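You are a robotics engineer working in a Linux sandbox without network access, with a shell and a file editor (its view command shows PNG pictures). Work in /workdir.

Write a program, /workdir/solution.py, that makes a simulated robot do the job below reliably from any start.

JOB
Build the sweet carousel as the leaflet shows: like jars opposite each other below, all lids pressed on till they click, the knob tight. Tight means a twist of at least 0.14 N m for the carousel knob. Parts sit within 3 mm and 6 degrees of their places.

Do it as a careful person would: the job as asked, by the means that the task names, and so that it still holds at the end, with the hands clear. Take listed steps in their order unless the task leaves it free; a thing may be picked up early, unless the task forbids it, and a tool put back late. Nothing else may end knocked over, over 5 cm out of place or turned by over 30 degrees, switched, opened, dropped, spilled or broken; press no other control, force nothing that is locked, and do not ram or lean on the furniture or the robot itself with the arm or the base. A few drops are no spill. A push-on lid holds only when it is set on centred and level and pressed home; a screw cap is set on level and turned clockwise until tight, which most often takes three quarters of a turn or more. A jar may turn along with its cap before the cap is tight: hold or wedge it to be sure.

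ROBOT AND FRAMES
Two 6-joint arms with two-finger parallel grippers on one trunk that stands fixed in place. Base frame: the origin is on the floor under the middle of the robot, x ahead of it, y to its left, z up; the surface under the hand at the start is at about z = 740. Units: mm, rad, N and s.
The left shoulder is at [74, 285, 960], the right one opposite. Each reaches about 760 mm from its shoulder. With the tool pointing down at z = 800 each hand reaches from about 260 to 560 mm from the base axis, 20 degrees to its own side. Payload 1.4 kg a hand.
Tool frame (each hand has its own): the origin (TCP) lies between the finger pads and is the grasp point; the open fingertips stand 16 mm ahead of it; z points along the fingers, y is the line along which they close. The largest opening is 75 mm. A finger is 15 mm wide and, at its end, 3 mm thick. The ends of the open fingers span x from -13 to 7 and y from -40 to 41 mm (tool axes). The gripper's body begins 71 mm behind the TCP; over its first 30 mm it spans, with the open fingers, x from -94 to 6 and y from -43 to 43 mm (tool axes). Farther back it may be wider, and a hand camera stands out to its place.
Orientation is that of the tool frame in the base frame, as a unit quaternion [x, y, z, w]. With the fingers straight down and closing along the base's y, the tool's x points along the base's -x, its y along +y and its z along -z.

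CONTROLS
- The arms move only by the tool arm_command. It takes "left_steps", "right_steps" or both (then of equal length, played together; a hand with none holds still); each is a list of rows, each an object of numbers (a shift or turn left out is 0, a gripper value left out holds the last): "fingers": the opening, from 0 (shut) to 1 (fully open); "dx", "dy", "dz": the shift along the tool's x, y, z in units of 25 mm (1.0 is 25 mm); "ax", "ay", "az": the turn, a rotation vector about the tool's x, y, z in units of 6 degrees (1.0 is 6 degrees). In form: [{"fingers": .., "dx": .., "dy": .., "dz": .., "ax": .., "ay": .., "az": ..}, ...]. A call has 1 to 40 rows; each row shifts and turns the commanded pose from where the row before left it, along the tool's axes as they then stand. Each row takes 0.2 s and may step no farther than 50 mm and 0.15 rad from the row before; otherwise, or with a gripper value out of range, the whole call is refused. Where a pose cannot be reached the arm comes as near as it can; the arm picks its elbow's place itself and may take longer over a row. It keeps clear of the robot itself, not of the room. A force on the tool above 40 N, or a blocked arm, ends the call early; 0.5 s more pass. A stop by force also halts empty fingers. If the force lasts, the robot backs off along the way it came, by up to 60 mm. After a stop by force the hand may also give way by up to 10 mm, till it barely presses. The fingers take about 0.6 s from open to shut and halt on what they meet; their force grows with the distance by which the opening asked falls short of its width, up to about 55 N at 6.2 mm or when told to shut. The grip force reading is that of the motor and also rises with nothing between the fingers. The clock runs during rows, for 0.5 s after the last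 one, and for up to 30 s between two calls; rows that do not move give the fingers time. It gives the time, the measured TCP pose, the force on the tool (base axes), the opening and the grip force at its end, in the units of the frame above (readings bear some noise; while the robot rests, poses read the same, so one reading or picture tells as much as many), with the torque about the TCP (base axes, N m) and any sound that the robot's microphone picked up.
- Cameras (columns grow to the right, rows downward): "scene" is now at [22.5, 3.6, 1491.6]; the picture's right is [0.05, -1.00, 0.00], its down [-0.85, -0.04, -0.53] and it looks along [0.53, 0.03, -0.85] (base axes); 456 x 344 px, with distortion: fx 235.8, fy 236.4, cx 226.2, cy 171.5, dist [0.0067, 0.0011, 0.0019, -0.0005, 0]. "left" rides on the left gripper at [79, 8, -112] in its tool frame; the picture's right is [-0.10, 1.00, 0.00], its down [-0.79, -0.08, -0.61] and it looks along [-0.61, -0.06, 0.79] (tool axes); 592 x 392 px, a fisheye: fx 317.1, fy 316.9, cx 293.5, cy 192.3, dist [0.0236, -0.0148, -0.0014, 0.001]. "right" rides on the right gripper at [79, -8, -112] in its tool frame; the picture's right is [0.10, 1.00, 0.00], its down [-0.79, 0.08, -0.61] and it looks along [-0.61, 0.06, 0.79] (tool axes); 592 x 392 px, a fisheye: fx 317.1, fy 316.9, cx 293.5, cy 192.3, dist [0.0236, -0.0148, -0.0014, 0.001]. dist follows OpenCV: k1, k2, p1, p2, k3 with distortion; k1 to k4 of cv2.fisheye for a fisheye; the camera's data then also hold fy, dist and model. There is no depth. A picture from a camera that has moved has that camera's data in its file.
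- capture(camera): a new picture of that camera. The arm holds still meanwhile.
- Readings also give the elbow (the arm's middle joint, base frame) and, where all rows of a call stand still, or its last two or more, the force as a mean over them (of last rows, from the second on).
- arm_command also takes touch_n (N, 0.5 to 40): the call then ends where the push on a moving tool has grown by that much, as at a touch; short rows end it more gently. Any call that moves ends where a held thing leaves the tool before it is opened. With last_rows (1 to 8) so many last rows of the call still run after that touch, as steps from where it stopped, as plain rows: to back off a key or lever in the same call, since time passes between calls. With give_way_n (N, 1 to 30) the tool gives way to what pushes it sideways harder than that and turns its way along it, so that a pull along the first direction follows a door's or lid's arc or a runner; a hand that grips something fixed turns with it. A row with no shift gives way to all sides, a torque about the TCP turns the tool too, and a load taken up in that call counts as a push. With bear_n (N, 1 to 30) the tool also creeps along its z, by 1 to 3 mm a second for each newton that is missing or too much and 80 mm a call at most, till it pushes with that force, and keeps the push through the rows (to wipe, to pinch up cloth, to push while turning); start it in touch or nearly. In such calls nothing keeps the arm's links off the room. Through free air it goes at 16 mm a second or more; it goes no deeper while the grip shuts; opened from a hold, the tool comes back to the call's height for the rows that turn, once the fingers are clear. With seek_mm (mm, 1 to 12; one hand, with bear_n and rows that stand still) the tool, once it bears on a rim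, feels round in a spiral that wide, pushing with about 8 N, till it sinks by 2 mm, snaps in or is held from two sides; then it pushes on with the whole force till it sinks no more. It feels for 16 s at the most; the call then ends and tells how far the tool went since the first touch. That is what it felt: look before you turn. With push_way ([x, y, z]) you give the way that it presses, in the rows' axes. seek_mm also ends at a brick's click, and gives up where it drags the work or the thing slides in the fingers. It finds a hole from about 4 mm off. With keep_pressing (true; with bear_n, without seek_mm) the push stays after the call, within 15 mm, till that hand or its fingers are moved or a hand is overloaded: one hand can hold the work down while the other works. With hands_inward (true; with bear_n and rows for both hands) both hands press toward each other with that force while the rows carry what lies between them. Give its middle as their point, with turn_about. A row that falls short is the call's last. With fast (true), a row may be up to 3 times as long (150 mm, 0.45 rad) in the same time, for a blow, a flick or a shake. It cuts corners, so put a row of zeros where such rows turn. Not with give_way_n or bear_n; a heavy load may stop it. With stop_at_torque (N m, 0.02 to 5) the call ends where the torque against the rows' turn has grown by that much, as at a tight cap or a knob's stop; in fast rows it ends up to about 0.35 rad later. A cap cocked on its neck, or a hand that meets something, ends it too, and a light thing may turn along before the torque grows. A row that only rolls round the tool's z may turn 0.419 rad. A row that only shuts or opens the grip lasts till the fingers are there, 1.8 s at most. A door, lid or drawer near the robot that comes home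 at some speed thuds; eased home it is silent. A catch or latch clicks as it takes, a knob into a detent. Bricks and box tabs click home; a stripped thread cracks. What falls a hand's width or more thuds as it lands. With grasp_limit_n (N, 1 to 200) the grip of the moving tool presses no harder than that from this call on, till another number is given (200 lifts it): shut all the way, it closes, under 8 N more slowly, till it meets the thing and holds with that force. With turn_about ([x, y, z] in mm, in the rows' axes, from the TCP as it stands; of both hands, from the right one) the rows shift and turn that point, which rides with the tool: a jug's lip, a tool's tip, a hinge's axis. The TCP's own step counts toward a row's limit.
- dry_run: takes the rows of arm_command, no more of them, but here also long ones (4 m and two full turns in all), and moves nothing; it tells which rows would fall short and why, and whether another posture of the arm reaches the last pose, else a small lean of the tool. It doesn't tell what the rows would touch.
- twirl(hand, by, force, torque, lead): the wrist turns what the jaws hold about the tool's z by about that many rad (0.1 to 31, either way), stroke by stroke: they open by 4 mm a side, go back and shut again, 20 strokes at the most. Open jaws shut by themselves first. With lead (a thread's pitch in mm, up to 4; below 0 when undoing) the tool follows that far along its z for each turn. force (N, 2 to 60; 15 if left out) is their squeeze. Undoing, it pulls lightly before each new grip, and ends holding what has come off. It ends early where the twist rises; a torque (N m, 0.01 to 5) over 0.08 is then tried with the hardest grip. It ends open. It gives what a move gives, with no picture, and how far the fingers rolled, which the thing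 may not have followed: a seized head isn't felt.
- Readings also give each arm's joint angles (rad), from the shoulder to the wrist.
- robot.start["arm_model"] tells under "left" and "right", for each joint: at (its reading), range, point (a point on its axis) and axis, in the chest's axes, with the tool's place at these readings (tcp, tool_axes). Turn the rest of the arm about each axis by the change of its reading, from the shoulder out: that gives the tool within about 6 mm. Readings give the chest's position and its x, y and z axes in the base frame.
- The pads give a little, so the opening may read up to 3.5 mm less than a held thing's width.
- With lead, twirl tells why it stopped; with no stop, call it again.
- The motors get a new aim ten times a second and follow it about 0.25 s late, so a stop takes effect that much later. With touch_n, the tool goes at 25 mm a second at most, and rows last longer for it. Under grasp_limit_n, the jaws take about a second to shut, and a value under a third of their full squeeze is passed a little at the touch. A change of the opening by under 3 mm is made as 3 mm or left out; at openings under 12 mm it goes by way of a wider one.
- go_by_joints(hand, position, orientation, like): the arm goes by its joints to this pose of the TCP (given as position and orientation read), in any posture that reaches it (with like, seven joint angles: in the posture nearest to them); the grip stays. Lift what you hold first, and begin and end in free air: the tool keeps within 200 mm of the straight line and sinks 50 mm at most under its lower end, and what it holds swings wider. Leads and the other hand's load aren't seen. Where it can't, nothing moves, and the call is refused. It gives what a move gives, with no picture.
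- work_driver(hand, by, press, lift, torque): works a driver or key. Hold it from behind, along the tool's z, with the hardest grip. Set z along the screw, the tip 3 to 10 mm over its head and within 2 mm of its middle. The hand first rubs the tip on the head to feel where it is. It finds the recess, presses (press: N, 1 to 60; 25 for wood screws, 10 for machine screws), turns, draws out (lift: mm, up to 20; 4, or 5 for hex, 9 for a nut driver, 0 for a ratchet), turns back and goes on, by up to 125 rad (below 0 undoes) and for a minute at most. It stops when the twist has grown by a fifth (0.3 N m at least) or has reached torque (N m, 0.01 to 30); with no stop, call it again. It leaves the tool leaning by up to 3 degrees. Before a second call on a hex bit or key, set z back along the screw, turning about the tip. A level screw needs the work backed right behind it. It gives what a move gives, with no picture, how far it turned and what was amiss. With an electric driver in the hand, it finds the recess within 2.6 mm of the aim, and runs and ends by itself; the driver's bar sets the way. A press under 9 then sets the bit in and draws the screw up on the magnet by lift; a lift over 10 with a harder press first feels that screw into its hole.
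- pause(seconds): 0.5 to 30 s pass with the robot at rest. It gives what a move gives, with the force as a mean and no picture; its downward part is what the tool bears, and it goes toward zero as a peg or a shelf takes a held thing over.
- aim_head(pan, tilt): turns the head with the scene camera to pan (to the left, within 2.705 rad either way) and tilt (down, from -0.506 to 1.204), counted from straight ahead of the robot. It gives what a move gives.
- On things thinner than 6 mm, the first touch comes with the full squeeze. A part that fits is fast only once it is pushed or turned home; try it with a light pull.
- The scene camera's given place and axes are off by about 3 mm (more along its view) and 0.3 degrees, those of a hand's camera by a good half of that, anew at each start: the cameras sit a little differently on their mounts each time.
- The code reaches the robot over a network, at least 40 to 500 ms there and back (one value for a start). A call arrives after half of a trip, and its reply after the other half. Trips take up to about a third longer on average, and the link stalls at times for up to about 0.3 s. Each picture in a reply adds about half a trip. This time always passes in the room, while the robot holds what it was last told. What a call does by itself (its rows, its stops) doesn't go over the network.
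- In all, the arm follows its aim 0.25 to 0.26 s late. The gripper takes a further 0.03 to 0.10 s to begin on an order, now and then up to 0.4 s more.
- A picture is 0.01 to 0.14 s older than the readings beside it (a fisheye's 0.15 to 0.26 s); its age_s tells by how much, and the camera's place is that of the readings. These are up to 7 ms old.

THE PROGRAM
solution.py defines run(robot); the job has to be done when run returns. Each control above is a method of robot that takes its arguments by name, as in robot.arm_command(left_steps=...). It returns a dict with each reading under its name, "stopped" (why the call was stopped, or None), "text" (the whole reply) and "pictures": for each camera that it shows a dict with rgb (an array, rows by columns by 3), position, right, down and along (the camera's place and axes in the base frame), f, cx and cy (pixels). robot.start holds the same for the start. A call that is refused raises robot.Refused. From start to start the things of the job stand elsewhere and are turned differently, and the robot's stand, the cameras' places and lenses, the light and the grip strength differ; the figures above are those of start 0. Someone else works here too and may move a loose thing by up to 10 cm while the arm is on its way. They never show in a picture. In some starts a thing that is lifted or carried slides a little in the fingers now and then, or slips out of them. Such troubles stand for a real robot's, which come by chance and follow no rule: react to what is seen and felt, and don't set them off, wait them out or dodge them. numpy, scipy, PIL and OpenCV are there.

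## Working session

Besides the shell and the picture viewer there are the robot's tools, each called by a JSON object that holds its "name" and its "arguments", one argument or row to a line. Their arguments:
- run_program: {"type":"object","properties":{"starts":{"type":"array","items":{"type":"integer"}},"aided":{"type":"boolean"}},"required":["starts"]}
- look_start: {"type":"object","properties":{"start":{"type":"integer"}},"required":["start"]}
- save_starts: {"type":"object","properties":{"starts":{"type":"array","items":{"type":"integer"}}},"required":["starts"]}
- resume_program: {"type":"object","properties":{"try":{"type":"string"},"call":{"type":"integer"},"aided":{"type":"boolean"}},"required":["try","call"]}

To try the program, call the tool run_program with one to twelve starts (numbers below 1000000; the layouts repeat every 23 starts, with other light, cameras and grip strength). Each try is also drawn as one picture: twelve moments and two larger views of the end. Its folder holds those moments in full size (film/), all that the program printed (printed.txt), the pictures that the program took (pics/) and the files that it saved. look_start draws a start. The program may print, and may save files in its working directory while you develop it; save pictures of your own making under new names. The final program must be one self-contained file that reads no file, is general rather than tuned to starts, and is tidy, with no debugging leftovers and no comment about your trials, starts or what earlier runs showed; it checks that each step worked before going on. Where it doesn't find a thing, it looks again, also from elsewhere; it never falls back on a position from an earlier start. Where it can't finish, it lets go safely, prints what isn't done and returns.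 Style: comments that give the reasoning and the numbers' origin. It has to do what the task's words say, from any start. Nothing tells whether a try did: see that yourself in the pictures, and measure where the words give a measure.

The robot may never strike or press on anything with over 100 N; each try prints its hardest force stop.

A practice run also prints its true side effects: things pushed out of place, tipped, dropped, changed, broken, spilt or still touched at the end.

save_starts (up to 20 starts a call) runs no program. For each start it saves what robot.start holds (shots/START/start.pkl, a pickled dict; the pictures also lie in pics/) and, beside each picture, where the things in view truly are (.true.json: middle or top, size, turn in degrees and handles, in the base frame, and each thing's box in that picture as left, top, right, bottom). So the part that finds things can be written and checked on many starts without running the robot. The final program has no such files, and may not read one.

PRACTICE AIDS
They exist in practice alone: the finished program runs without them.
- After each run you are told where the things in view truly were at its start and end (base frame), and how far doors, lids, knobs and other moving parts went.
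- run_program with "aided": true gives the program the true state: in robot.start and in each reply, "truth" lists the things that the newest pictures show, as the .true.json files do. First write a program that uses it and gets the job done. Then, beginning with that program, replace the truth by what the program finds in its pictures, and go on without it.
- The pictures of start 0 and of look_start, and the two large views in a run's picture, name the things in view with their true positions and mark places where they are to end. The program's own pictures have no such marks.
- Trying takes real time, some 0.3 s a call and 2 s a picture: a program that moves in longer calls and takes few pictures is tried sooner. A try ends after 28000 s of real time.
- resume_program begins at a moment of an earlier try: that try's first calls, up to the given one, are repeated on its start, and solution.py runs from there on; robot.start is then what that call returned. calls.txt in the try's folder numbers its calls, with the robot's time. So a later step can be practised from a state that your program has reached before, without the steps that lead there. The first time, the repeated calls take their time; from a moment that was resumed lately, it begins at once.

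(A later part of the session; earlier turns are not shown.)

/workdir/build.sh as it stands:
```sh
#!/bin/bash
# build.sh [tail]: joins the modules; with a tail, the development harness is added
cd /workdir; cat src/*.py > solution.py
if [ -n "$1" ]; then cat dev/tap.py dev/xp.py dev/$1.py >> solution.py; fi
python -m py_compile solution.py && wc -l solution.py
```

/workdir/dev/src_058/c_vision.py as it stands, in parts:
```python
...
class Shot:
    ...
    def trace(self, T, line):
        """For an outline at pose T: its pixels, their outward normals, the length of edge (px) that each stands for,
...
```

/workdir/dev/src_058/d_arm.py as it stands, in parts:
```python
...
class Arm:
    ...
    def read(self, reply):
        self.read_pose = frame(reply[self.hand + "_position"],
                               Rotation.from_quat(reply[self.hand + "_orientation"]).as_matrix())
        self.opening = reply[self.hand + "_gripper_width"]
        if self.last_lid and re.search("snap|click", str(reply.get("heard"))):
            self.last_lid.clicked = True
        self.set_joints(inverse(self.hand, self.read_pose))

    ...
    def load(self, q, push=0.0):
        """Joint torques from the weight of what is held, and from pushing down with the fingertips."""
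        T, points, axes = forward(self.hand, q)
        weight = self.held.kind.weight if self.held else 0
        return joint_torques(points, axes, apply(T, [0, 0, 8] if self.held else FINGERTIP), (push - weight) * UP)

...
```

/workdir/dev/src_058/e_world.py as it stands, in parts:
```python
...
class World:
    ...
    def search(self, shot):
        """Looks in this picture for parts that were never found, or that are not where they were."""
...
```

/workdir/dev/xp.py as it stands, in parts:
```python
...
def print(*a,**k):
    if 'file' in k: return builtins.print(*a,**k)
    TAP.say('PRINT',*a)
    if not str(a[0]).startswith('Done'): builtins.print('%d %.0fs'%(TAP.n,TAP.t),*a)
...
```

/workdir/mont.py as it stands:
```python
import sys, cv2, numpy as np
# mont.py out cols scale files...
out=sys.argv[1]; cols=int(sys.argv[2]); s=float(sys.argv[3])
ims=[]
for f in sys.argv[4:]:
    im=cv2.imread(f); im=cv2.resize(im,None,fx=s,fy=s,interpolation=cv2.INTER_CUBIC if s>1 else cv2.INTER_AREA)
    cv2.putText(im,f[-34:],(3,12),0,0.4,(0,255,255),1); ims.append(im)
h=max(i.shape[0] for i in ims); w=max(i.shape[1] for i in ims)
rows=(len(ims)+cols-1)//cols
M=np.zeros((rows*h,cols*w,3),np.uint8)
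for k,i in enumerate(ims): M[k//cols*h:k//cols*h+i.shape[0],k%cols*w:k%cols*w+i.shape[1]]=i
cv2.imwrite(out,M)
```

```bash
cd /workdir && for r in 057_start144 058_start157 058_start161; do echo $r; sed -n '2,/LAYOUT/p' runs/$r/trace.txt | cut -c1-120 | grep -v LAYOUT; done; python mont.py v/a.png 3 0.55 $(ls runs/057_start144/o01[5-9].jpg | tail -2) $(ls runs/058_start157/o01[5-9].jpg | tail -2) $(ls runs/058_start161/o01[7-9].jpg runs/058_start161/o020.jpg | tail -2)
```

```text
057_start144
[6 24s]   look left wl3:0.7/0*8 kk0:1.0/0*999 n 18
[8 28s]   look left  n 16
[11 42s]   look right  n 17
[13 46s]   look right  n 14
058_start157
[6 24s] lose ss0[ 300 -107  740]
[6 24s]   look left ss0:0.0/0! mj2:0.9/0*999 n 16
[8 28s]   look left  n 15
[11 43s]   look right  n 10
[13 47s]   look right  n 10
[14 47s]   look scene bl2:0.5/0 ss0:0.9/0*447 n 14
[17 65s]   look left ff0:0.6/9 n 10
[19 68s]   look left  n 9
[19 68s] lose ss0[635 187 740]
[22 82s]   look right  n 10
[24 86s]   look right  n 9
[26 96s]   look scene  n 19
[28 106s]   look left wl2:0.8/13 ss0:0.9/0*446 n 13
[30 112s]   look left  n 10
058_start161
[6 24s]   look left kk0:0.9/0*999 n 16
[8 28s]   look left ff0:0.9/8 n 13
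[11 41s]   look right mj1:0.9/0*999 mj2:0.9/0*999 n 16
[13 45s]   look right st0:0.9/11 n 8
[14 45s]   look scene wl2:0.5/0 n 11
[16 52s]   look right  n 5
```

View /workdir/v/a.png

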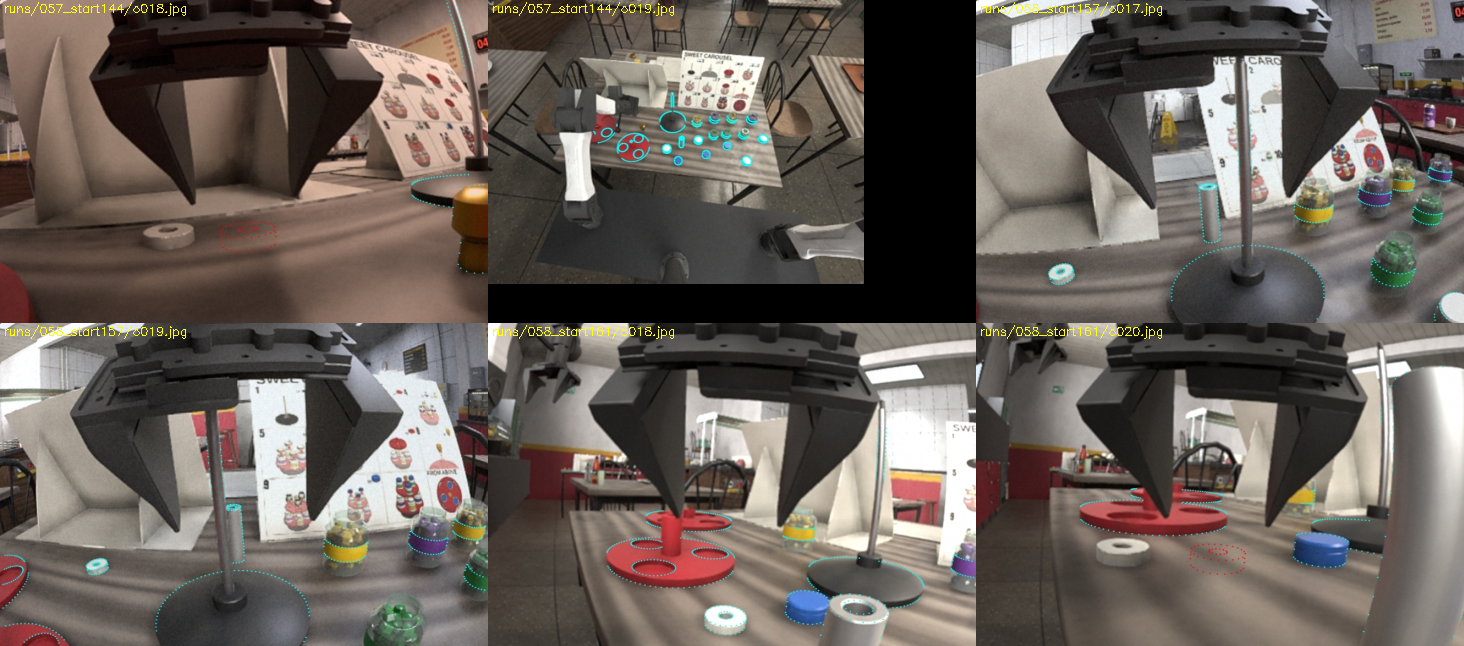

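```bash
cd /workdir && python - <<'EOF'
import glob,pickle,re,numpy as np
for d in sorted(glob.glob('runs/05[78]_start*')):
    tx=open(d+'/trace.txt').read(); n=int(re.search(r'\[(\d+) \d+s\] PRINT Done the knob',tx)[1])
    L=pickle.load(open(d+'/log.pkl','rb'))
    ys=[(t['yaw'],t['centre'][2]) for _,_,r in L[n-3:] for t in r.get('truth') or [] if t['name']=='carousel knob']
    st=re.findall(r'stroke (-?[\d.]+)',tx)
    snaps=sum('snap' in str(r.get('heard')) for _,_,r in L[1:])
    print(d[-3:],'yaw',ys[0][0],ys[-1][0],'z',ys[-1][1],'strokes',len(st),st[-3:],'snaps',snaps,'heard',{str(r.get('heard'))[:30] for _,_,r in L[1:] if r.get('heard')}-{"['snap']"})
EOF
```

```text
Traceback (most recent call last):
  File "<stdin>", line 8, in <module>
IndexError: list index out of range
```

```bash
cd /workdir && python - <<'EOF'
import glob,pickle,re,numpy as np
for d in sorted(glob.glob('runs/05[78]_start*')):
    tx=open(d+'/trace.txt').read(); n=int(re.search(r'\[(\d+) \d+s\] PRINT Done the knob',tx)[1])
    L=pickle.load(open(d+'/log.pkl','rb'))
    ys=[(i,t['yaw']) for i,(_,_,r) in enumerate(L) for t in r.get('truth') or [] if t['name']=='carousel knob' and i>=n-3] or [0]
    st=re.findall(r'stroke (-?[\d.]+)',tx)
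    snaps=sum('snap' in str(r.get('heard')) for _,_,r in L[1:])
    print(d[-3:],n,'yaw',ys[0],ys[-1],'strokes',len(st),*st[-3:],'snaps',snaps,{str(r.get('heard'))[:30] for _,_,r in L[1:] if r.get('heard')}-{"['snap']"})
EOF
```

```text
130 457 yaw 0 0 strokes 24 0.13 0.36 0.37 snaps 7 {'snap'}
139 463 yaw (569, -3.0) (618, -3.0) strokes 19 0.05 0.23 0.39 snaps 7 {'snap'}
141 446 yaw (456, 173.0) (587, 173.0) strokes 19 0.04 0.23 0.26 snaps 7 {'snap'}
142 421 yaw (533, 137.0) (551, 137.0) strokes 20 0.10 0.45 0.33 snaps 7 {'snap'}
143 460 yaw (470, -66.0) (481, -66.0) strokes 22 0.21 0.28 0.27 snaps 7 {'snap'}
144 467 yaw 0 0 strokes 24 0.04 0.38 0.59 snaps 7 {'snap'}
145 493 yaw (615, -17.0) (651, -17.0) strokes 19 0.07 0.27 0.33 snaps 7 {'snap'}
146 418 yaw (516, -115.0) (539, -115.0) strokes 19 0.12 0.25 0.46 snaps 7 {'snap'}
147 419 yaw 0 0 strokes 20 0.12 0.36 0.44 snaps 7 {'snap'}
148 429 yaw (432, 6.0) (551, 6.0) strokes 20 0.11 0.25 0.33 snaps 7 {'snap'}
149 476 yaw (585, -157.0) (614, -157.0) strokes 22 0.18 0.30 0.29 snaps 7 {'snap'}
150 478 yaw 0 0 strokes 20 0.19 0.31 0.35 snaps 7 {'snap'}
151 434 yaw 0 0 strokes 20 0.18 0.63 0.43 snaps 7 {'snap'}
152 424 yaw 0 0 strokes 20 0.11 0.36 0.34 snaps 7 {'snap'}
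153 470 yaw 0 0 strokes 23 0.05 0.24 0.34 snaps 7 {'snap'}
154 450 yaw 0 0 strokes 19 0.08 0.27 0.32 snaps 7 {'snap'}
155 427 yaw (516, -68.0) (562, -68.0) strokes 22 0.14 0.24 0.31 snaps 7 {'snap'}
156 440 yaw (534, -134.0) (538, -134.0) strokes 24 0.07 0.53 0.45 snaps 7 {'snap'}
157 453 yaw 0 0 strokes 20 0.22 0.39 0.42 snaps 7 {'snap'}
158 428 yaw 0 0 strokes 19 0.05 0.26 0.37 snaps 7 {'snap'}
159 421 yaw (431, -99.0) (543, -99.0) strokes 21 0.15 0.32 0.41 snaps 7 {'snap'}
160 426 yaw 0 0 strokes 20 0.19 0.34 0.32 snaps 7 {'snap'}
161 442 yaw (551, -24.0) (589, -24.0) strokes 20 0.04 0.55 0.53 snaps 7 {'snap'}
172 433 yaw 0 0 strokes 19 0.02 0.23 0.43 snaps 7 {'snap'}
```

```bash
cd /workdir && ./build.sh && wc -l solution.py && cmp solution.py dev/safe_058.py && echo same && grep -n "open(\|pickle\|truth\|imwrite\|TODO\|debug" solution.py | head -20; python -c "import ast;ast.parse(open('solution.py').read())"
```

```text
2625 solution.py
2625 solution.py
same
```

{"name": "run_program", "arguments": {
  "starts": [1000,1001,1002,1003,1004,1005,1006,1007,1008,1009,1010,1011]
}}

```text
start 1000: the program ran to its end; ended at 1638 s after 667 calls; force stops 0; side effects: none; picture: runs/059_start1000/film.png
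truly, at the start (base frame, mm): carousel foot middle [403.0, 474.0, 850.0], turned -45.0 degrees; nylon washer middle [353.0, 241.0, 744.0], turned -66.0 degrees; large carousel tier middle [101.0, 752.0, 755.0], turned 21.0 degrees; lemon drop jar middle [598.0, 422.0, 774.0], turned -129.0 degrees; grape drop jar middle [498.0, 304.0, 774.0], turned -113.0 degrees; lemon drop jar middle [655.0, 314.0, 774.0], turned -39.0 degrees; grape drop jar middle [661.0, 114.0, 774.0], turned -109.0 degrees; small carousel tier middle [190.0, 510.0, 770.0], turned -41.0 degrees; mint drop jar middle [506.0, 561.0, 768.0], turned -130.0 degrees; mint drop jar middle [741.0, 266.0, 768.0], turned -125.0 degrees; mint drop jar middle [573.0, 345.0, 768.0], turned -54.0 degrees; spindle sleeve middle [521.0, 437.0, 777.0], turned 39.0 degrees; large jar lid middle [403.0, 206.0, 747.0], turned -131.0 degrees; large jar lid middle [293.0, 398.0, 747.0], turned -146.0 degrees; large jar lid middle [587.0, 230.0, 747.0], turned 21.0 degrees; large jar lid middle [449.0, 119.0, 747.0], turned -14.0 degrees
truly, at the end (base frame, mm): large carousel tier middle [404.0, 474.0, 798.0], turned 169.0 degrees; lemon drop jar middle [439.0, 422.0, 820.0], turned -29.0 degrees; lemon drop jar middle [369.0, 526.0, 820.0], turned -47.0 degrees; grape drop jar middle [352.0, 437.0, 820.0], turned 10.0 degrees; small carousel tier middle [404.0, 474.0, 918.0], turned -113.0 degrees; mint drop jar middle [412.0, 525.0, 919.0], turned 66.0 degrees; mint drop jar middle [445.0, 441.0, 920.0], turned -76.0 degrees; mint drop jar middle [356.0, 454.0, 919.0], turned -111.0 degrees; large jar lid middle [351.0, 437.0, 853.0], turned -25.0 degrees; large jar lid middle [369.0, 526.0, 853.0],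 turned -168.0 degrees; large jar lid middle [439.0, 422.0, 854.0], turned 163.0 degrees; small jar lid middle [412.0, 525.0, 947.0], turned 1.0 degrees; small jar lid middle [356.0, 454.0, 946.0], turned -86.0 degrees; small jar lid middle [445.0, 441.0, 947.0], turned 65.0 degrees; carousel knob middle [403.0, 474.0, 965.0], turned -157.0 degrees
Done: the washer.
Done: the large tier.
Done: the large jars.
Done: the white lids.
Done: the sleeve.
Done: the small tier.
Done: the knob.
Done: the mint jars.
Done: the blue lids.

start 1001: the program ran to its end; ended at 1591 s after 705 calls; force stops 0; side effects: none; picture: runs/059_start1001/film.png
truly, at the start (base frame, mm): carousel foot middle [547.0, 164.0, 850.0], turned -93.0 degrees; nylon washer middle [553.0, -79.0, 744.0], turned -2.0 degrees; large carousel tier middle [523.0, 490.0, 755.0], turned -82.0 degrees; lemon drop jar middle [615.0, 28.0, 774.0], turned -83.0 degrees; grape drop jar middle [526.0, 6.0, 774.0], turned -178.0 degrees; lemon drop jar middle [380.0, -214.0, 774.0], turned -170.0 degrees; grape drop jar middle [605.0, -159.0, 774.0], turned 70.0 degrees; small carousel tier middle [359.0, 303.0, 770.0], turned -93.0 degrees; mint drop jar middle [290.0, 12.0, 768.0], turned 94.0 degrees; mint drop jar middle [525.0, -244.0, 768.0], turned -79.0 degrees; mint drop jar middle [508.0, -164.0, 768.0], turned -160.0 degrees; spindle sleeve middle [688.0, 172.0, 777.0], turned -43.0 degrees; large jar lid middle [436.0, 39.0, 747.0], turned 39.0 degrees; large jar lid middle [401.0, 165.0, 747.0], turned -108.0 degrees; large jar lid middle [400.0, -48.0, 747.0], turned -95.0 degrees; large jar lid middle [614.0, -257.0, 747.0], turned -163.0 degrees
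truly, at the end (base frame, mm): large carousel tier middle [548.0, 164.0, 798.0], turned 121.0 degrees; grape drop jar middle [564.0, 225.0, 821.0], turned 112.0 degrees; lemon drop jar middle [487.0, 181.0, 820.0], turned -137.0 degrees; grape drop jar middle [532.0, 101.0, 820.0], turned 144.0 degrees; small carousel tier middle [548.0, 165.0, 918.0], turned -22.0 degrees; mint drop jar middle [570.0, 117.0, 919.0], turned -73.0 degrees; mint drop jar middle [578.0, 207.0, 920.0], turned -145.0 degrees; mint drop jar middle [495.0, 172.0, 919.0], turned -48.0 degrees; large jar lid middle [487.0, 180.0, 853.0], turned -7.0 degrees; large jar lid middle [532.0, 101.0, 853.0], turned 35.0 degrees; small jar lid middle [570.0, 117.0, 946.0], turned -48.0 degrees; small jar lid middle [495.0, 172.0, 946.0], turned 117.0 degrees; small jar lid middle [578.0, 207.0, 948.0], turned 158.0 degrees; carousel knob middle [547.0, 164.0, 965.0], turned -95.0 degrees
Starting although it can't find the sleeve.
Done: the washer.
Done: the large tier.
Once more, as the grape jar catches on its way down.
Done: the large jars.
Done: the white lids.
Done: the sleeve.
Done: the small tier.
Done: the knob.
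Trying again, as the right arm was stopped: stopped in row 7 (right hand): the held thing left the tool; the commanded pose is now the measured one.
Done: the mint jars.
Done: the blue lids.

start 1002: the program ran to its end; ended at 1597 s after 610 calls; force stops 0; side effects: none; picture: runs/059_start1002/film.png
truly, at the start (base frame, mm): carousel foot middle [495.0, 209.0, 850.0], turned -90.0 degrees; nylon washer middle [387.0, 142.0, 744.0], turned -174.0 degrees; large carousel tier middle [466.0, 567.0, 755.0], turned -102.0 degrees; lemon drop jar middle [541.0, 85.0, 774.0], turned -95.0 degrees; grape drop jar middle [313.0, -109.0, 774.0], turned -2.0 degrees; lemon drop jar middle [611.0, -296.0, 774.0], turned 56.0 degrees; grape drop jar middle [443.0, -217.0, 774.0], turned -58.0 degrees; small carousel tier middle [325.0, 368.0, 770.0], turned -90.0 degrees; mint drop jar middle [466.0, 55.0, 768.0], turned -92.0 degrees; mint drop jar middle [396.0, 66.0, 768.0], turned 173.0 degrees; mint drop jar middle [527.0, -201.0, 768.0], turned -23.0 degrees; spindle sleeve middle [346.0, 207.0, 777.0], turned -12.0 degrees; large jar lid middle [573.0, -98.0, 747.0], turned -97.0 degrees; large jar lid middle [481.0, -34.0, 747.0], turned 44.0 degrees; large jar lid middle [397.0, -80.0, 747.0], turned -154.0 degrees; large jar lid middle [496.0, -121.0, 747.0], turned -16.0 degrees
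truly, at the end (base frame, mm): large carousel tier middle [496.0, 209.0, 798.0], turned -60.0 degrees; lemon drop jar middle [433.0, 226.0, 820.0], turned -157.0 degrees; grape drop jar middle [512.0, 269.0, 820.0], turned -179.0 degrees; grape drop jar middle [480.0, 147.0, 820.0], turned 45.0 degrees; small carousel tier middle [496.0, 208.0, 918.0], turned 179.0 degrees; mint drop jar middle [482.0, 157.0, 919.0], turned -175.0 degrees; mint drop jar middle [460.0, 247.0, 919.0], turned 102.0 degrees; mint drop jar middle [547.0, 220.0, 919.0], turned -177.0 degrees; large jar lid middle [480.0, 147.0, 854.0], turned 13.0 degrees; large jar lid middle [433.0, 226.0, 853.0], turned -20.0 degrees; large jar lid middle [511.0, 269.0, 855.0], turned 111.0 degrees; small jar lid middle [460.0, 247.0, 946.0], turned 143.0 degrees; small jar lid middle [482.0, 158.0, 947.0], turned -115.0 degrees; small jar lid middle [547.0, 220.0, 946.0], turned 61.0 degrees; carousel knob middle [495.0, 209.0, 965.0], turned -20.0 degrees
Done: the washer.
Done: the large tier.
Done: the large jars.
Done: the white lids.
Done: the sleeve.
Done: the small tier.
Done: the knob.
Done: the mint jars.
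Done: the blue lids.

start 1003: the program ran to its end; ended at 1332 s after 588 calls; force stops 0; side effects: none; picture: runs/059_start1003/film.png
truly, at the start (base frame, mm): carousel foot middle [493.0, -15.0, 850.0], turned -91.0 degrees; nylon washer middle [436.0, -307.0, 744.0], turned -108.0 degrees; large carousel tier middle [515.0, 402.0, 755.0], turned 6.0 degrees; lemon drop jar middle [616.0, -121.0, 774.0], turned -87.0 degrees; grape drop jar middle [615.0, -223.0, 774.0], turned -108.0 degrees; lemon drop jar middle [606.0, -429.0, 774.0], turned 2.0 degrees; grape drop jar middle [550.0, -339.0, 774.0], turned -102.0 degrees; small carousel tier middle [404.0, 170.0, 770.0], turned -94.0 degrees; mint drop jar middle [495.0, -175.0, 768.0], turned -98.0 degrees; mint drop jar middle [510.0, -256.0, 768.0], turned 34.0 degrees; mint drop jar middle [376.0, -472.0, 768.0], turned 32.0 degrees; spindle sleeve middle [614.0, 67.0, 777.0], turned 34.0 degrees; large jar lid middle [354.0, -4.0, 747.0], turned -40.0 degrees; large jar lid middle [381.0, -191.0, 747.0], turned -109.0 degrees; large jar lid middle [502.0, -463.0, 747.0], turned 47.0 degrees; large jar lid middle [300.0, -178.0, 747.0], turned 44.0 degrees
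truly, at the end (base frame, mm): carousel foot middle [493.0, -15.0, 850.0], turned -91.0 degrees; large carousel tier middle [494.0, -15.0, 798.0], turned -10.0 degrees; lemon drop jar middle [458.0, 37.0, 820.0], turned -105.0 degrees; grape drop jar middle [546.0, 21.0, 821.0], turned 110.0 degrees; lemon drop jar middle [529.0, -67.0, 820.0], turned 95.0 degrees; grape drop jar middle [442.0, -53.0, 820.0], turned -95.0 degrees; small carousel tier middle [493.0, -15.0, 918.0], turned 24.0 degrees; mint drop jar middle [454.0, -48.0, 919.0], turned 11.0 degrees; mint drop jar middle [544.0, -32.0, 919.0], turned -114.0 degrees; mint drop jar middle [485.0, 37.0, 919.0], turned 33.0 degrees; spindle sleeve middle [493.0, -15.0, 850.0], turned 26.0 degrees; large jar lid middle [458.0, 37.0, 855.0], turned -147.0 degrees; large jar lid middle [546.0, 21.0, 854.0], turned -67.0 degrees; large jar lid middle [442.0, -53.0, 853.0], turned 32.0 degrees; small jar lid middle [544.0, -32.0, 947.0], turned -40.0 degrees; small jar lid middle [485.0, 36.0, 947.0], turned 114.0 degrees
Done: the washer.
Done: the large tier.
Done: the large jars.
Done: the white lids.
Done: the sleeve.
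Done: the small tier.
Done: the knob.
Done: the mint jars.
Done: the blue lids.

start 1004: the program ran to its end; ended at 1503 s after 623 calls; force stops 0; side effects: none; picture: runs/059_start1004/film.png
truly, at the start (base frame, mm): carousel foot middle [601.0, 144.0, 850.0], turned -94.0 degrees; nylon washer middle [365.0, -63.0, 744.0], turned 138.0 degrees; large carousel tier middle [487.0, 540.0, 755.0], turned -72.0 degrees; lemon drop jar middle [590.0, 273.0, 774.0], turned 5.0 degrees; grape drop jar middle [557.0, -46.0, 774.0], turned 11.0 degrees; lemon drop jar middle [650.0, -94.0, 774.0], turned -15.0 degrees; grape drop jar middle [618.0, -172.0, 774.0], turned -90.0 degrees; small carousel tier middle [416.0, 307.0, 770.0], turned -92.0 degrees; mint drop jar middle [411.0, 39.0, 768.0], turned 131.0 degrees; mint drop jar middle [407.0, -138.0, 768.0], turned 161.0 degrees; mint drop jar middle [578.0, -312.0, 768.0], turned -99.0 degrees; spindle sleeve middle [547.0, 361.0, 777.0], turned 9.0 degrees; large jar lid middle [471.0, 139.0, 747.0], turned 0.0 degrees; large jar lid middle [330.0, 147.0, 747.0], turned -165.0 degrees; large jar lid middle [473.0, -65.0, 747.0], turned 13.0 degrees; large jar lid middle [638.0, 17.0, 747.0], turned -137.0 degrees
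truly, at the end (base frame, mm): carousel foot middle [601.0, 144.0, 850.0], turned -94.0 degrees; large carousel tier middle [601.0, 144.0, 798.0], turned 13.0 degrees; lemon drop jar middle [568.0, 89.0, 820.0], turned 145.0 degrees; lemon drop jar middle [634.0, 196.0, 821.0], turned -144.0 degrees; grape drop jar middle [548.0, 178.0, 820.0], turned -125.0 degrees; small carousel tier middle [601.0, 144.0, 918.0], turned 96.0 degrees; mint drop jar middle [634.0, 184.0, 920.0], turned 59.0 degrees; mint drop jar middle [621.0, 94.0, 919.0], turned 10.0 degrees; mint drop jar middle [549.0, 153.0, 919.0], turned -90.0 degrees; large jar lid middle [569.0, 89.0, 854.0], turned 50.0 degrees; large jar lid middle [547.0, 178.0, 853.0], turned -145.0 degrees; small jar lid middle [549.0, 153.0, 946.0], turned -117.0 degrees; small jar lid middle [621.0, 94.0, 946.0], turned -121.0 degrees; small jar lid middle [634.0, 184.0, 947.0], turned -25.0 degrees; carousel knob middle [601.0, 144.0, 965.0], turned 64.0 degrees
Done: the washer.
Done: the large tier.
Done: the large jars.
Done: the white lids.
Done: the sleeve.
Done: the small tier.
Done: the knob.
Done: the mint jars.
Done: the blue lids.

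start 1005: the program ran to its end; ended at 1523 s after 631 calls; force stops 0; side effects: none; picture: runs/059_start1005/film.png
truly, at the start (base frame, mm): carousel foot middle [522.0, 182.0, 850.0], turned -90.0 degrees; nylon washer middle [376.0, 509.0, 744.0], turned 20.0 degrees; large carousel tier middle [522.0, 530.0, 755.0], turned -95.0 degrees; lemon drop jar middle [522.0, 366.0, 774.0], turned 18.0 degrees; grape drop jar middle [613.0, -80.0, 774.0], turned 168.0 degrees; lemon drop jar middle [326.0, -154.0, 774.0], turned -90.0 degrees; grape drop jar middle [596.0, -180.0, 774.0], turned -77.0 degrees; small carousel tier middle [353.0, 369.0, 770.0], turned -91.0 degrees; mint drop jar middle [316.0, 101.0, 768.0], turned -122.0 degrees; mint drop jar middle [696.0, 175.0, 768.0], turned 17.0 degrees; mint drop jar middle [517.0, -271.0, 768.0], turned 41.0 degrees; spindle sleeve middle [313.0, 191.0, 777.0], turned 46.0 degrees; large jar lid middle [530.0, 17.0, 747.0], turned 178.0 degrees; large jar lid middle [414.0, -278.0, 747.0], turned -7.0 degrees; large jar lid middle [418.0, -12.0, 747.0], turned 155.0 degrees; large jar lid middle [450.0, -123.0, 747.0], turned -49.0 degrees
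truly, at the end (base frame, mm): large carousel tier middle [523.0, 181.0, 798.0], turned -147.0 degrees; lemon drop jar middle [462.0, 195.0, 820.0], turned 13.0 degrees; grape drop jar middle [537.0, 242.0, 821.0], turned 178.0 degrees; grape drop jar middle [509.0, 120.0, 820.0], turned 10.0 degrees; small carousel tier middle [523.0, 182.0, 918.0], turned -144.0 degrees; mint drop jar middle [471.0, 192.0, 919.0], turned -37.0 degrees; mint drop jar middle [556.0, 223.0, 920.0], turned -103.0 degrees; mint drop jar middle [543.0, 133.0, 919.0], turned -151.0 degrees; large jar lid middle [509.0, 120.0, 853.0], turned -111.0 degrees; large jar lid middle [462.0, 195.0, 853.0], turned 108.0 degrees; small jar lid middle [471.0, 192.0, 946.0], turned 47.0 degrees; small jar lid middle [556.0, 223.0, 947.0], turned -109.0 degrees; small jar lid middle [543.0, 133.0, 946.0], turned -155.0 degrees; carousel knob middle [523.0, 182.0, 965.0], turned -105.0 degrees
Done: the washer.
Done: the large tier.
Done: the large jars.
Done: the white lids.
Done: the sleeve.
Done: the small tier.
Done: the knob.
Done: the mint jars.
Done: the blue lids.

start 1006: the program ran to its end; ended at 1417 s after 593 calls; force stops 0; side effects: none; picture: runs/059_start1006/film.png
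truly, at the start (base frame, mm): carousel foot middle [536.0, 136.0, 850.0], turned -100.0 degrees; nylon washer middle [375.0, 76.0, 744.0], turned -91.0 degrees; large carousel tier middle [419.0, 526.0, 755.0], turned 0.0 degrees; lemon drop jar middle [369.0, -14.0, 774.0], turned 65.0 degrees; grape drop jar middle [607.0, -42.0, 774.0], turned 11.0 degrees; lemon drop jar middle [578.0, -133.0, 774.0], turned 146.0 degrees; grape drop jar middle [606.0, -215.0, 774.0], turned -93.0 degrees; small carousel tier middle [383.0, 328.0, 770.0], turned -90.0 degrees; mint drop jar middle [515.0, -13.0, 768.0], turned -97.0 degrees; mint drop jar middle [463.0, -144.0, 768.0], turned -119.0 degrees; mint drop jar middle [584.0, -338.0, 768.0], turned 106.0 degrees; spindle sleeve middle [604.0, 323.0, 777.0], turned -162.0 degrees; large jar lid middle [536.0, 341.0, 747.0], turned 99.0 degrees; large jar lid middle [444.0, 2.0, 747.0], turned 86.0 degrees; large jar lid middle [429.0, -252.0, 747.0], turned 40.0 degrees; large jar lid middle [412.0, 134.0, 747.0], turned 1.0 degrees
truly, at the end (base frame, mm): large carousel tier middle [537.0, 136.0, 798.0], turned -63.0 degrees; lemon drop jar middle [477.0, 156.0, 820.0], turned 126.0 degrees; grape drop jar middle [556.0, 196.0, 820.0], turned 5.0 degrees; grape drop jar middle [518.0, 76.0, 820.0], turned -24.0 degrees; small carousel tier middle [537.0, 136.0, 918.0], turned -29.0 degrees; mint drop jar middle [573.0, 173.0, 919.0], turned 144.0 degrees; mint drop jar middle [487.0, 149.0, 919.0], turned -6.0 degrees; mint drop jar middle [553.0, 86.0, 919.0], turned -69.0 degrees; large jar lid middle [477.0, 156.0, 853.0], turned 148.0 degrees; large jar lid middle [518.0, 76.0, 854.0], turned -171.0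 degrees; large jar lid middle [556.0, 196.0, 853.0], turned -97.0 degrees; small jar lid middle [487.0, 149.0, 946.0], turned 66.0 degrees; small jar lid middle [553.0, 86.0, 947.0], turned -68.0 degrees; small jar lid middle [573.0, 173.0, 946.0], turned 34.0 degrees; carousel knob middle [537.0, 136.0, 965.0], turned -67.0 degrees
Done: the washer.
Done: the large tier.
Done: the large jars.
Done: the white lids.
Done: the sleeve.
Done: the small tier.
Done: the knob.
Done: the mint jars.
Done: the blue lids.

start 1007: the program ran to its end; ended at 1492 s after 654 calls; force stops 0; side effects: none; picture: runs/059_start1007/film.png
truly, at the start (base frame, mm): carousel foot middle [565.0, -8.0, 850.0], turned -84.0 degrees; nylon washer middle [423.0, -4.0, 744.0], turned 145.0 degrees; large carousel tier middle [562.0, 342.0, 755.0], turned -83.0 degrees; lemon drop jar middle [539.0, -145.0, 774.0], turned -125.0 degrees; grape drop jar middle [548.0, -324.0, 774.0], turned 70.0 degrees; lemon drop jar middle [652.0, -337.0, 774.0], turned -70.0 degrees; grape drop jar middle [600.0, -502.0, 774.0], turned -51.0 degrees; small carousel tier middle [425.0, 168.0, 770.0], turned -90.0 degrees; mint drop jar middle [521.0, -230.0, 768.0], turned 8.0 degrees; mint drop jar middle [368.0, -150.0, 768.0], turned 82.0 degrees; mint drop jar middle [478.0, -466.0, 768.0], turned -132.0 degrees; spindle sleeve middle [610.0, 120.0, 777.0], turned -99.0 degrees; large jar lid middle [391.0, -80.0, 747.0], turned -1.0 degrees; large jar lid middle [667.0, -240.0, 747.0], turned -20.0 degrees; large jar lid middle [346.0, -227.0, 747.0], turned 169.0 degrees; large jar lid middle [419.0, -362.0, 747.0], turned -94.0 degrees
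truly, at the end (base frame, mm): carousel foot middle [565.0, -8.0, 850.0], turned -84.0 degrees; large carousel tier middle [565.0, -8.0, 798.0], turned -106.0 degrees; lemon drop jar middle [597.0, -65.0, 820.0], turned -103.0 degrees; grape drop jar middle [508.0, -39.0, 820.0], turned 68.0 degrees; lemon drop jar middle [535.0, 47.0, 820.0], turned -77.0 degrees; grape drop jar middle [621.0, 23.0, 821.0], turned -164.0 degrees; small carousel tier middle [565.0, -8.0, 918.0], turned -99.0 degrees; mint drop jar middle [523.0, -40.0, 919.0], turned 104.0 degrees; mint drop jar middle [560.0, 44.0, 920.0], turned 162.0 degrees; mint drop jar middle [613.0, -28.0, 920.0], turned 102.0 degrees; spindle sleeve middle [565.0, -8.0, 850.0], turned -116.0 degrees; large jar lid middle [535.0, 47.0, 854.0], turned -58.0 degrees; large jar lid middle [508.0, -40.0, 853.0], turned 167.0 degrees; large jar lid middle [621.0, 23.0, 854.0], turned 128.0 degrees; small jar lid middle [560.0, 44.0, 947.0], turned -105.0 degrees; small jar lid middle [523.0, -40.0, 946.0], turned 115.0 degrees
Done: the washer.
Done: the large tier.
Trying again, as the right arm was stopped: stopped in row 6 (right hand): the held thing left the tool; the commanded pose is now the measured one.
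Done: the large jars.
Done: the white lids.
Done: the sleeve.
Done: the small tier.
Done: the knob.
Done: the mint jars.
Done: the blue lids.

start 1008: the program ran to its end; ended at 1455 s after 617 calls; force stops 0; side effects: none; picture: runs/059_start1008/film.png
truly, at the start (base frame, mm): carousel foot middle [521.0, 181.0, 850.0], turned -83.0 degrees; nylon washer middle [593.0, 386.0, 744.0], turned -177.0 degrees; large carousel tier middle [479.0, 572.0, 755.0], turned -91.0 degrees; lemon drop jar middle [609.0, 51.0, 774.0], turned -85.0 degrees; grape drop jar middle [603.0, -67.0, 774.0], turned -98.0 degrees; lemon drop jar middle [620.0, -159.0, 774.0], turned 23.0 degrees; grape drop jar middle [605.0, -292.0, 774.0], turned -22.0 degrees; small carousel tier middle [375.0, 368.0, 770.0], turned -90.0 degrees; mint drop jar middle [462.0, 46.0, 768.0], turned -134.0 degrees; mint drop jar middle [316.0, -123.0, 768.0], turned 19.0 degrees; mint drop jar middle [516.0, -99.0, 768.0], turned 30.0 degrees; spindle sleeve middle [636.0, 190.0, 777.0], turned 113.0 degrees; large jar lid middle [308.0, -232.0, 747.0], turned 36.0 degrees; large jar lid middle [381.0, 26.0, 747.0], turned 138.0 degrees; large jar lid middle [417.0, -269.0, 747.0], turned 165.0 degrees; large jar lid middle [423.0, -192.0, 747.0], turned -165.0 degrees
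truly, at the end (base frame, mm): large carousel tier middle [521.0, 181.0, 798.0], turned -141.0 degrees; lemon drop jar middle [529.0, 243.0, 820.0], turned -90.0 degrees; lemon drop jar middle [514.0, 118.0, 820.0], turned 110.0 degrees; grape drop jar middle [459.0, 189.0, 820.0], turned 54.0 degrees; small carousel tier middle [521.0, 181.0, 918.0], turned -34.0 degrees; mint drop jar middle [562.0, 215.0, 919.0], turned 31.0 degrees; mint drop jar middle [472.0, 199.0, 919.0], turned -58.0 degrees; mint drop jar middle [533.0, 130.0, 919.0], turned 110.0 degrees; large jar lid middle [529.0, 243.0, 855.0], turned -92.0 degrees; large jar lid middle [458.0, 189.0, 853.0], turned -61.0 degrees; large jar lid middle [514.0, 118.0, 854.0], turned -28.0 degrees; small jar lid middle [533.0, 130.0, 947.0], turned -148.0 degrees; small jar lid middle [562.0, 215.0, 947.0], turned 145.0 degrees; small jar lid middle [472.0, 199.0, 946.0], turned 87.0 degrees; carousel knob middle [521.0, 181.0, 965.0], turned -78.0 degrees
Done: the washer.
Done: the large tier.
Done: the large jars.
Done: the white lids.
Done: the sleeve.
Done: the small tier.
Done: the knob.
Done: the mint jars.
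Done: the blue lids.

start 1009: the program ran to its end; ended at 1524 s after 643 calls; force stops 0; side effects: none; picture: runs/059_start1009/film.png
truly, at the start (base frame, mm): carousel foot middle [524.0, 93.0, 850.0], turned -92.0 degrees; nylon washer middle [399.0, 57.0, 744.0], turned 48.0 degrees; large carousel tier middle [555.0, 431.0, 755.0], turned -95.0 degrees; lemon drop jar middle [622.0, -36.0, 774.0], turned -107.0 degrees; grape drop jar middle [641.0, -137.0, 774.0], turned -92.0 degrees; lemon drop jar middle [612.0, -218.0, 774.0], turned -77.0 degrees; grape drop jar middle [470.0, -42.0, 774.0], turned 42.0 degrees; small carousel tier middle [425.0, 268.0, 770.0], turned -90.0 degrees; mint drop jar middle [382.0, 125.0, 768.0], turned -153.0 degrees; mint drop jar middle [562.0, -311.0, 768.0], turned 102.0 degrees; mint drop jar middle [445.0, -326.0, 768.0], turned -168.0 degrees; spindle sleeve middle [603.0, 207.0, 777.0], turned -148.0 degrees; large jar lid middle [450.0, -204.0, 747.0], turned -139.0 degrees; large jar lid middle [365.0, -106.0, 747.0], turned -65.0 degrees; large jar lid middle [535.0, -176.0, 747.0], turned -13.0 degrees; large jar lid middle [516.0, -387.0, 747.0], turned -103.0 degrees
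truly, at the end (base frame, mm): large carousel tier middle [588.0, 102.0, 798.0], turned 117.0 degrees; grape drop jar middle [568.0, 40.0, 820.0], turned -22.0 degrees; lemon drop jar middle [528.0, 123.0, 820.0], turned -49.0 degrees; grape drop jar middle [608.0, 162.0, 820.0], turned -20.0 degrees; small carousel tier middle [588.0, 103.0, 918.0], turned -150.0 degrees; mint drop jar middle [625.0, 141.0, 920.0], turned -170.0 degrees; mint drop jar middle [603.0, 52.0, 919.0], turned -119.0 degrees; mint drop jar middle [538.0, 117.0, 919.0], turned -57.0 degrees; large jar lid middle [528.0, 122.0, 853.0], turned -2.0 degrees; large jar lid middle [568.0, 40.0, 853.0], turned 61.0 degrees; small jar lid middle [538.0, 117.0, 946.0], turned -45.0 degrees; small jar lid middle [603.0, 52.0, 946.0], turned -78.0 degrees; small jar lid middle [625.0, 141.0, 947.0], turned 70.0 degrees; carousel knob middle [588.0, 102.0, 965.0], turned 102.0 degrees
Done: the washer.
Done: the large tier.
Done: the large jars.
Done: the white lids.
Done: the sleeve.
Done: the small tier.
Done: the knob.
Done: the mint jars.
Done: the blue lids.

start 1010: the program ran to its end; ended at 1504 s after 599 calls; force stops 0; side effects: none; picture: runs/059_start1010/film.png
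truly, at the start (base frame, mm): carousel foot middle [507.0, 82.0, 850.0], turned -94.0 degrees; nylon washer middle [474.0, 229.0, 744.0], turned -171.0 degrees; large carousel tier middle [488.0, 362.0, 755.0], turned -90.0 degrees; lemon drop jar middle [554.0, -92.0, 774.0], turned -99.0 degrees; grape drop jar middle [285.0, -389.0, 774.0], turned -163.0 degrees; lemon drop jar middle [453.0, -172.0, 774.0], turned -81.0 degrees; grape drop jar middle [526.0, -377.0, 774.0], turned 149.0 degrees; small carousel tier middle [317.0, 176.0, 770.0], turned -95.0 degrees; mint drop jar middle [473.0, -37.0, 768.0], turned -93.0 degrees; mint drop jar middle [550.0, -199.0, 768.0], turned 141.0 degrees; mint drop jar middle [240.0, -87.0, 768.0], turned -144.0 degrees; spindle sleeve middle [266.0, 343.0, 777.0], turned 85.0 degrees; large jar lid middle [438.0, -314.0, 747.0], turned -75.0 degrees; large jar lid middle [242.0, 10.0, 747.0], turned 71.0 degrees; large jar lid middle [363.0, -203.0, 747.0], turned 21.0 degrees; large jar lid middle [334.0, -291.0, 747.0], turned 6.0 degrees
truly, at the end (base frame, mm): carousel foot middle [507.0, 82.0, 850.0], turned -94.0 degrees; large carousel tier middle [508.0, 82.0, 798.0], turned -83.0 degrees; lemon drop jar middle [458.0, 121.0, 820.0], turned -71.0 degrees; grape drop jar middle [547.0, 132.0, 821.0], turned 128.0 degrees; lemon drop jar middle [559.0, 44.0, 820.0], turned 35.0 degrees; grape drop jar middle [470.0, 31.0, 820.0], turned -170.0 degrees; small carousel tier middle [508.0, 83.0, 918.0], turned 32.0 degrees; mint drop jar middle [493.0, 133.0, 919.0], turned -168.0 degrees; mint drop jar middle [473.0, 44.0, 919.0], turned -105.0 degrees; mint drop jar middle [560.0, 71.0, 919.0], turned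 -1.0 degrees; spindle sleeve middle [508.0, 82.0, 850.0], turned -44.0 degrees; large jar lid middle [547.0, 132.0, 854.0], turned 154.0 degrees; large jar lid middle [470.0, 31.0, 853.0], turned 90.0 degrees; large jar lid middle [458.0, 121.0, 853.0], turned -121.0 degrees; small jar lid middle [473.0, 44.0, 946.0], turned -114.0 degrees; small jar lid middle [560.0, 71.0, 947.0], turned -121.0 degrees
Done: the washer.
Done: the large tier.
Done: the large jars.
Done: the white lids.
Done: the sleeve.
Done: the small tier.
Done: the knob.
Trying again, as the right arm was stopped: stopped in row 7 (right hand): the held thing left the tool; the commanded pose is now the measured one.
Done: the mint jars.
Done: the blue lids.

start 1011: the program ran to its end; ended at 1458 s after 588 calls; force stops 0; side effects: none; picture: runs/059_start1011/film.png
truly, at the start (base frame, mm): carousel foot middle [463.0, 184.0, 850.0], turned -89.0 degrees; nylon washer middle [336.0, 187.0, 744.0], turned 2.0 degrees; large carousel tier middle [393.0, 620.0, 755.0], turned 89.0 degrees; lemon drop jar middle [510.0, 48.0, 774.0], turned -95.0 degrees; grape drop jar middle [542.0, -183.0, 774.0], turned 160.0 degrees; lemon drop jar middle [547.0, -87.0, 774.0], turned 4.0 degrees; grape drop jar middle [423.0, 61.0, 774.0], turned -91.0 degrees; small carousel tier middle [402.0, 379.0, 770.0], turned -104.0 degrees; mint drop jar middle [445.0, -34.0, 768.0], turned 6.0 degrees; mint drop jar middle [598.0, -304.0, 768.0], turned -89.0 degrees; mint drop jar middle [286.0, -25.0, 768.0], turned 94.0 degrees; spindle sleeve middle [350.0, 237.0, 777.0], turned -124.0 degrees; large jar lid middle [256.0, 223.0, 747.0], turned -88.0 degrees; large jar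 lid middle [366.0, -34.0, 747.0], turned -108.0 degrees; large jar lid middle [425.0, -140.0, 747.0], turned 32.0 degrees; large jar lid middle [306.0, -263.0, 747.0], turned -147.0 degrees
truly, at the end (base frame, mm): large carousel tier middle [463.0, 184.0, 798.0], turned 109.0 degrees; lemon drop jar middle [491.0, 240.0, 820.0], turned 101.0 degrees; lemon drop jar middle [436.0, 126.0, 820.0], turned -22.0 degrees; grape drop jar middle [407.0, 211.0, 820.0], turned 148.0 degrees; small carousel tier middle [463.0, 184.0, 918.0], turned 93.0 degrees; mint drop jar middle [498.0, 224.0, 919.0], turned -71.0 degrees; mint drop jar middle [412.0, 196.0, 919.0], turned -111.0 degrees; mint drop jar middle [481.0, 134.0, 919.0], turned -92.0 degrees; large jar lid middle [436.0, 126.0, 855.0], turned 14.0 degrees; large jar lid middle [407.0, 211.0, 853.0], turned 90.0 degrees; small jar lid middle [498.0, 224.0, 947.0], turned 173.0 degrees; small jar lid middle [481.0, 134.0, 946.0], turned -82.0 degrees; small jar lid middle [412.0, 196.0, 946.0], turned -73.0 degrees; carousel knob middle [463.0, 184.0, 965.0], turned 120.0 degrees
Done: the washer.
Done: the large tier.
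Done: the large jars.
Done: the white lids.
Done: the sleeve.
Done: the small tier.
Done: the knob.
Done: the mint jars.
Done: the blue lids.
```

```bash
cd /workdir && ls runs/059_start1009 && head -c 1500 runs/059_start1009/calls.txt && echo && for k in $(seq 1000 1011); do echo -n "$k: "; grep -ic "snap\|click" runs/059_start$k/calls.txt; done; ls runs/059_start1009/pics | head -40; ls runs/059_start1009/film
```

```text
calls.txt
film
film.png
pics
printed.txt
solution.py
1 5.2 s arm_command
2 9.9 s arm_command
3 10.0 s capture
4 11.5 s capture
5 22.1 s arm_command
6 22.2 s capture
7 25.5 s arm_command
8 25.7 s capture
9 32.5 s arm_command
10 39.0 s arm_command
11 39.1 s capture
12 42.9 s arm_command
13 43.0 s capture
14 44.7 s capture
15 52.4 s arm_command
16 59.3 s arm_command
17 59.5 s capture
18 70.9 s arm_command
19 71.1 s capture
20 72.9 s arm_command
21 74.7 s arm_command
22 77.0 s arm_command
23 87.6 s arm_command
24 87.7 s capture
25 89.5 s arm_command
26 90.9 s arm_command
27 92.2 s arm_command
28 94.0 s arm_command
29 101.7 s arm_command
30 101.9 s capture
31 103.9 s arm_command
32 104.0 s capture
33 106.0 s arm_command
34 107.9 s arm_command
35 109.9 s arm_command
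36 111.6 s arm_command
37 111.7 s capture
38 113.5 s arm_command
39 115.0 s arm_command
40 116.2 s arm_command
41 118.1 s arm_command
42 125.0 s arm_command
43 125.2 s capture
44 127.3 s arm_command
45 127.4 s capture
46 129.3 s arm_command
47 131.1 s arm_command
48 133.0 s arm_command
49 138.7 s arm_command
50 138.8 s capture
51 139.1 s capture
52 141.1 s arm_command
53 141.2 s capture
54 141.6 s capture
55 143.2 s arm_command
56 144.6 s arm_command
57 147.9 s arm_command
58 149.1 s arm_command
59 151.0 s arm_command
60 151.1 s capture
61 154.3 s arm_command
62 154.5 s capture
63 161.6 s arm_command
64 161.7 s capture
65 164.3 s arm_command
66 164.5 s capture
67 166.3 s arm_command
68 167.7 s arm_command
69 169.6 s arm_command
70 177.0 s arm_command
71 177.2 s capture
72
1000: 0
1001: 0
1002: 0
1003: 0
1004: 0
1005: 0
1006: 0
1007: 0
1008: 0
1009: 0
1010: 0
1011: 0
000_left.json
000_left.png
000_right.json
000_right.png
000_scene.json
000_scene.png
004_scene.json
004_scene.png
005_scene.json
005_scene.png
008_left.json
008_left.png
010_left.json
010_left.png
015_right.json
015_right.png
017_right.json
017_right.png
018_scene.json
018_scene.png
023_left.json
023_left.png
026_left.json
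026_left.png
033_left.json
033_left.png
041_left.json
041_left.png
043_left.json
043_left.png
049_left.json
049_left.png
057_left.json
057_left.png
059_left.json
059_left.png
065_left.json
065_left.png
066_scene.json
066_scene.png
00_0s.png
01_52s.png
02_115s.png
03_162s.png
04_237s.png
05_369s.png
06_589s.png
07_726s.png
08_848s.png
09_1000s.png
10_1240s.png
11_1524s.png
```

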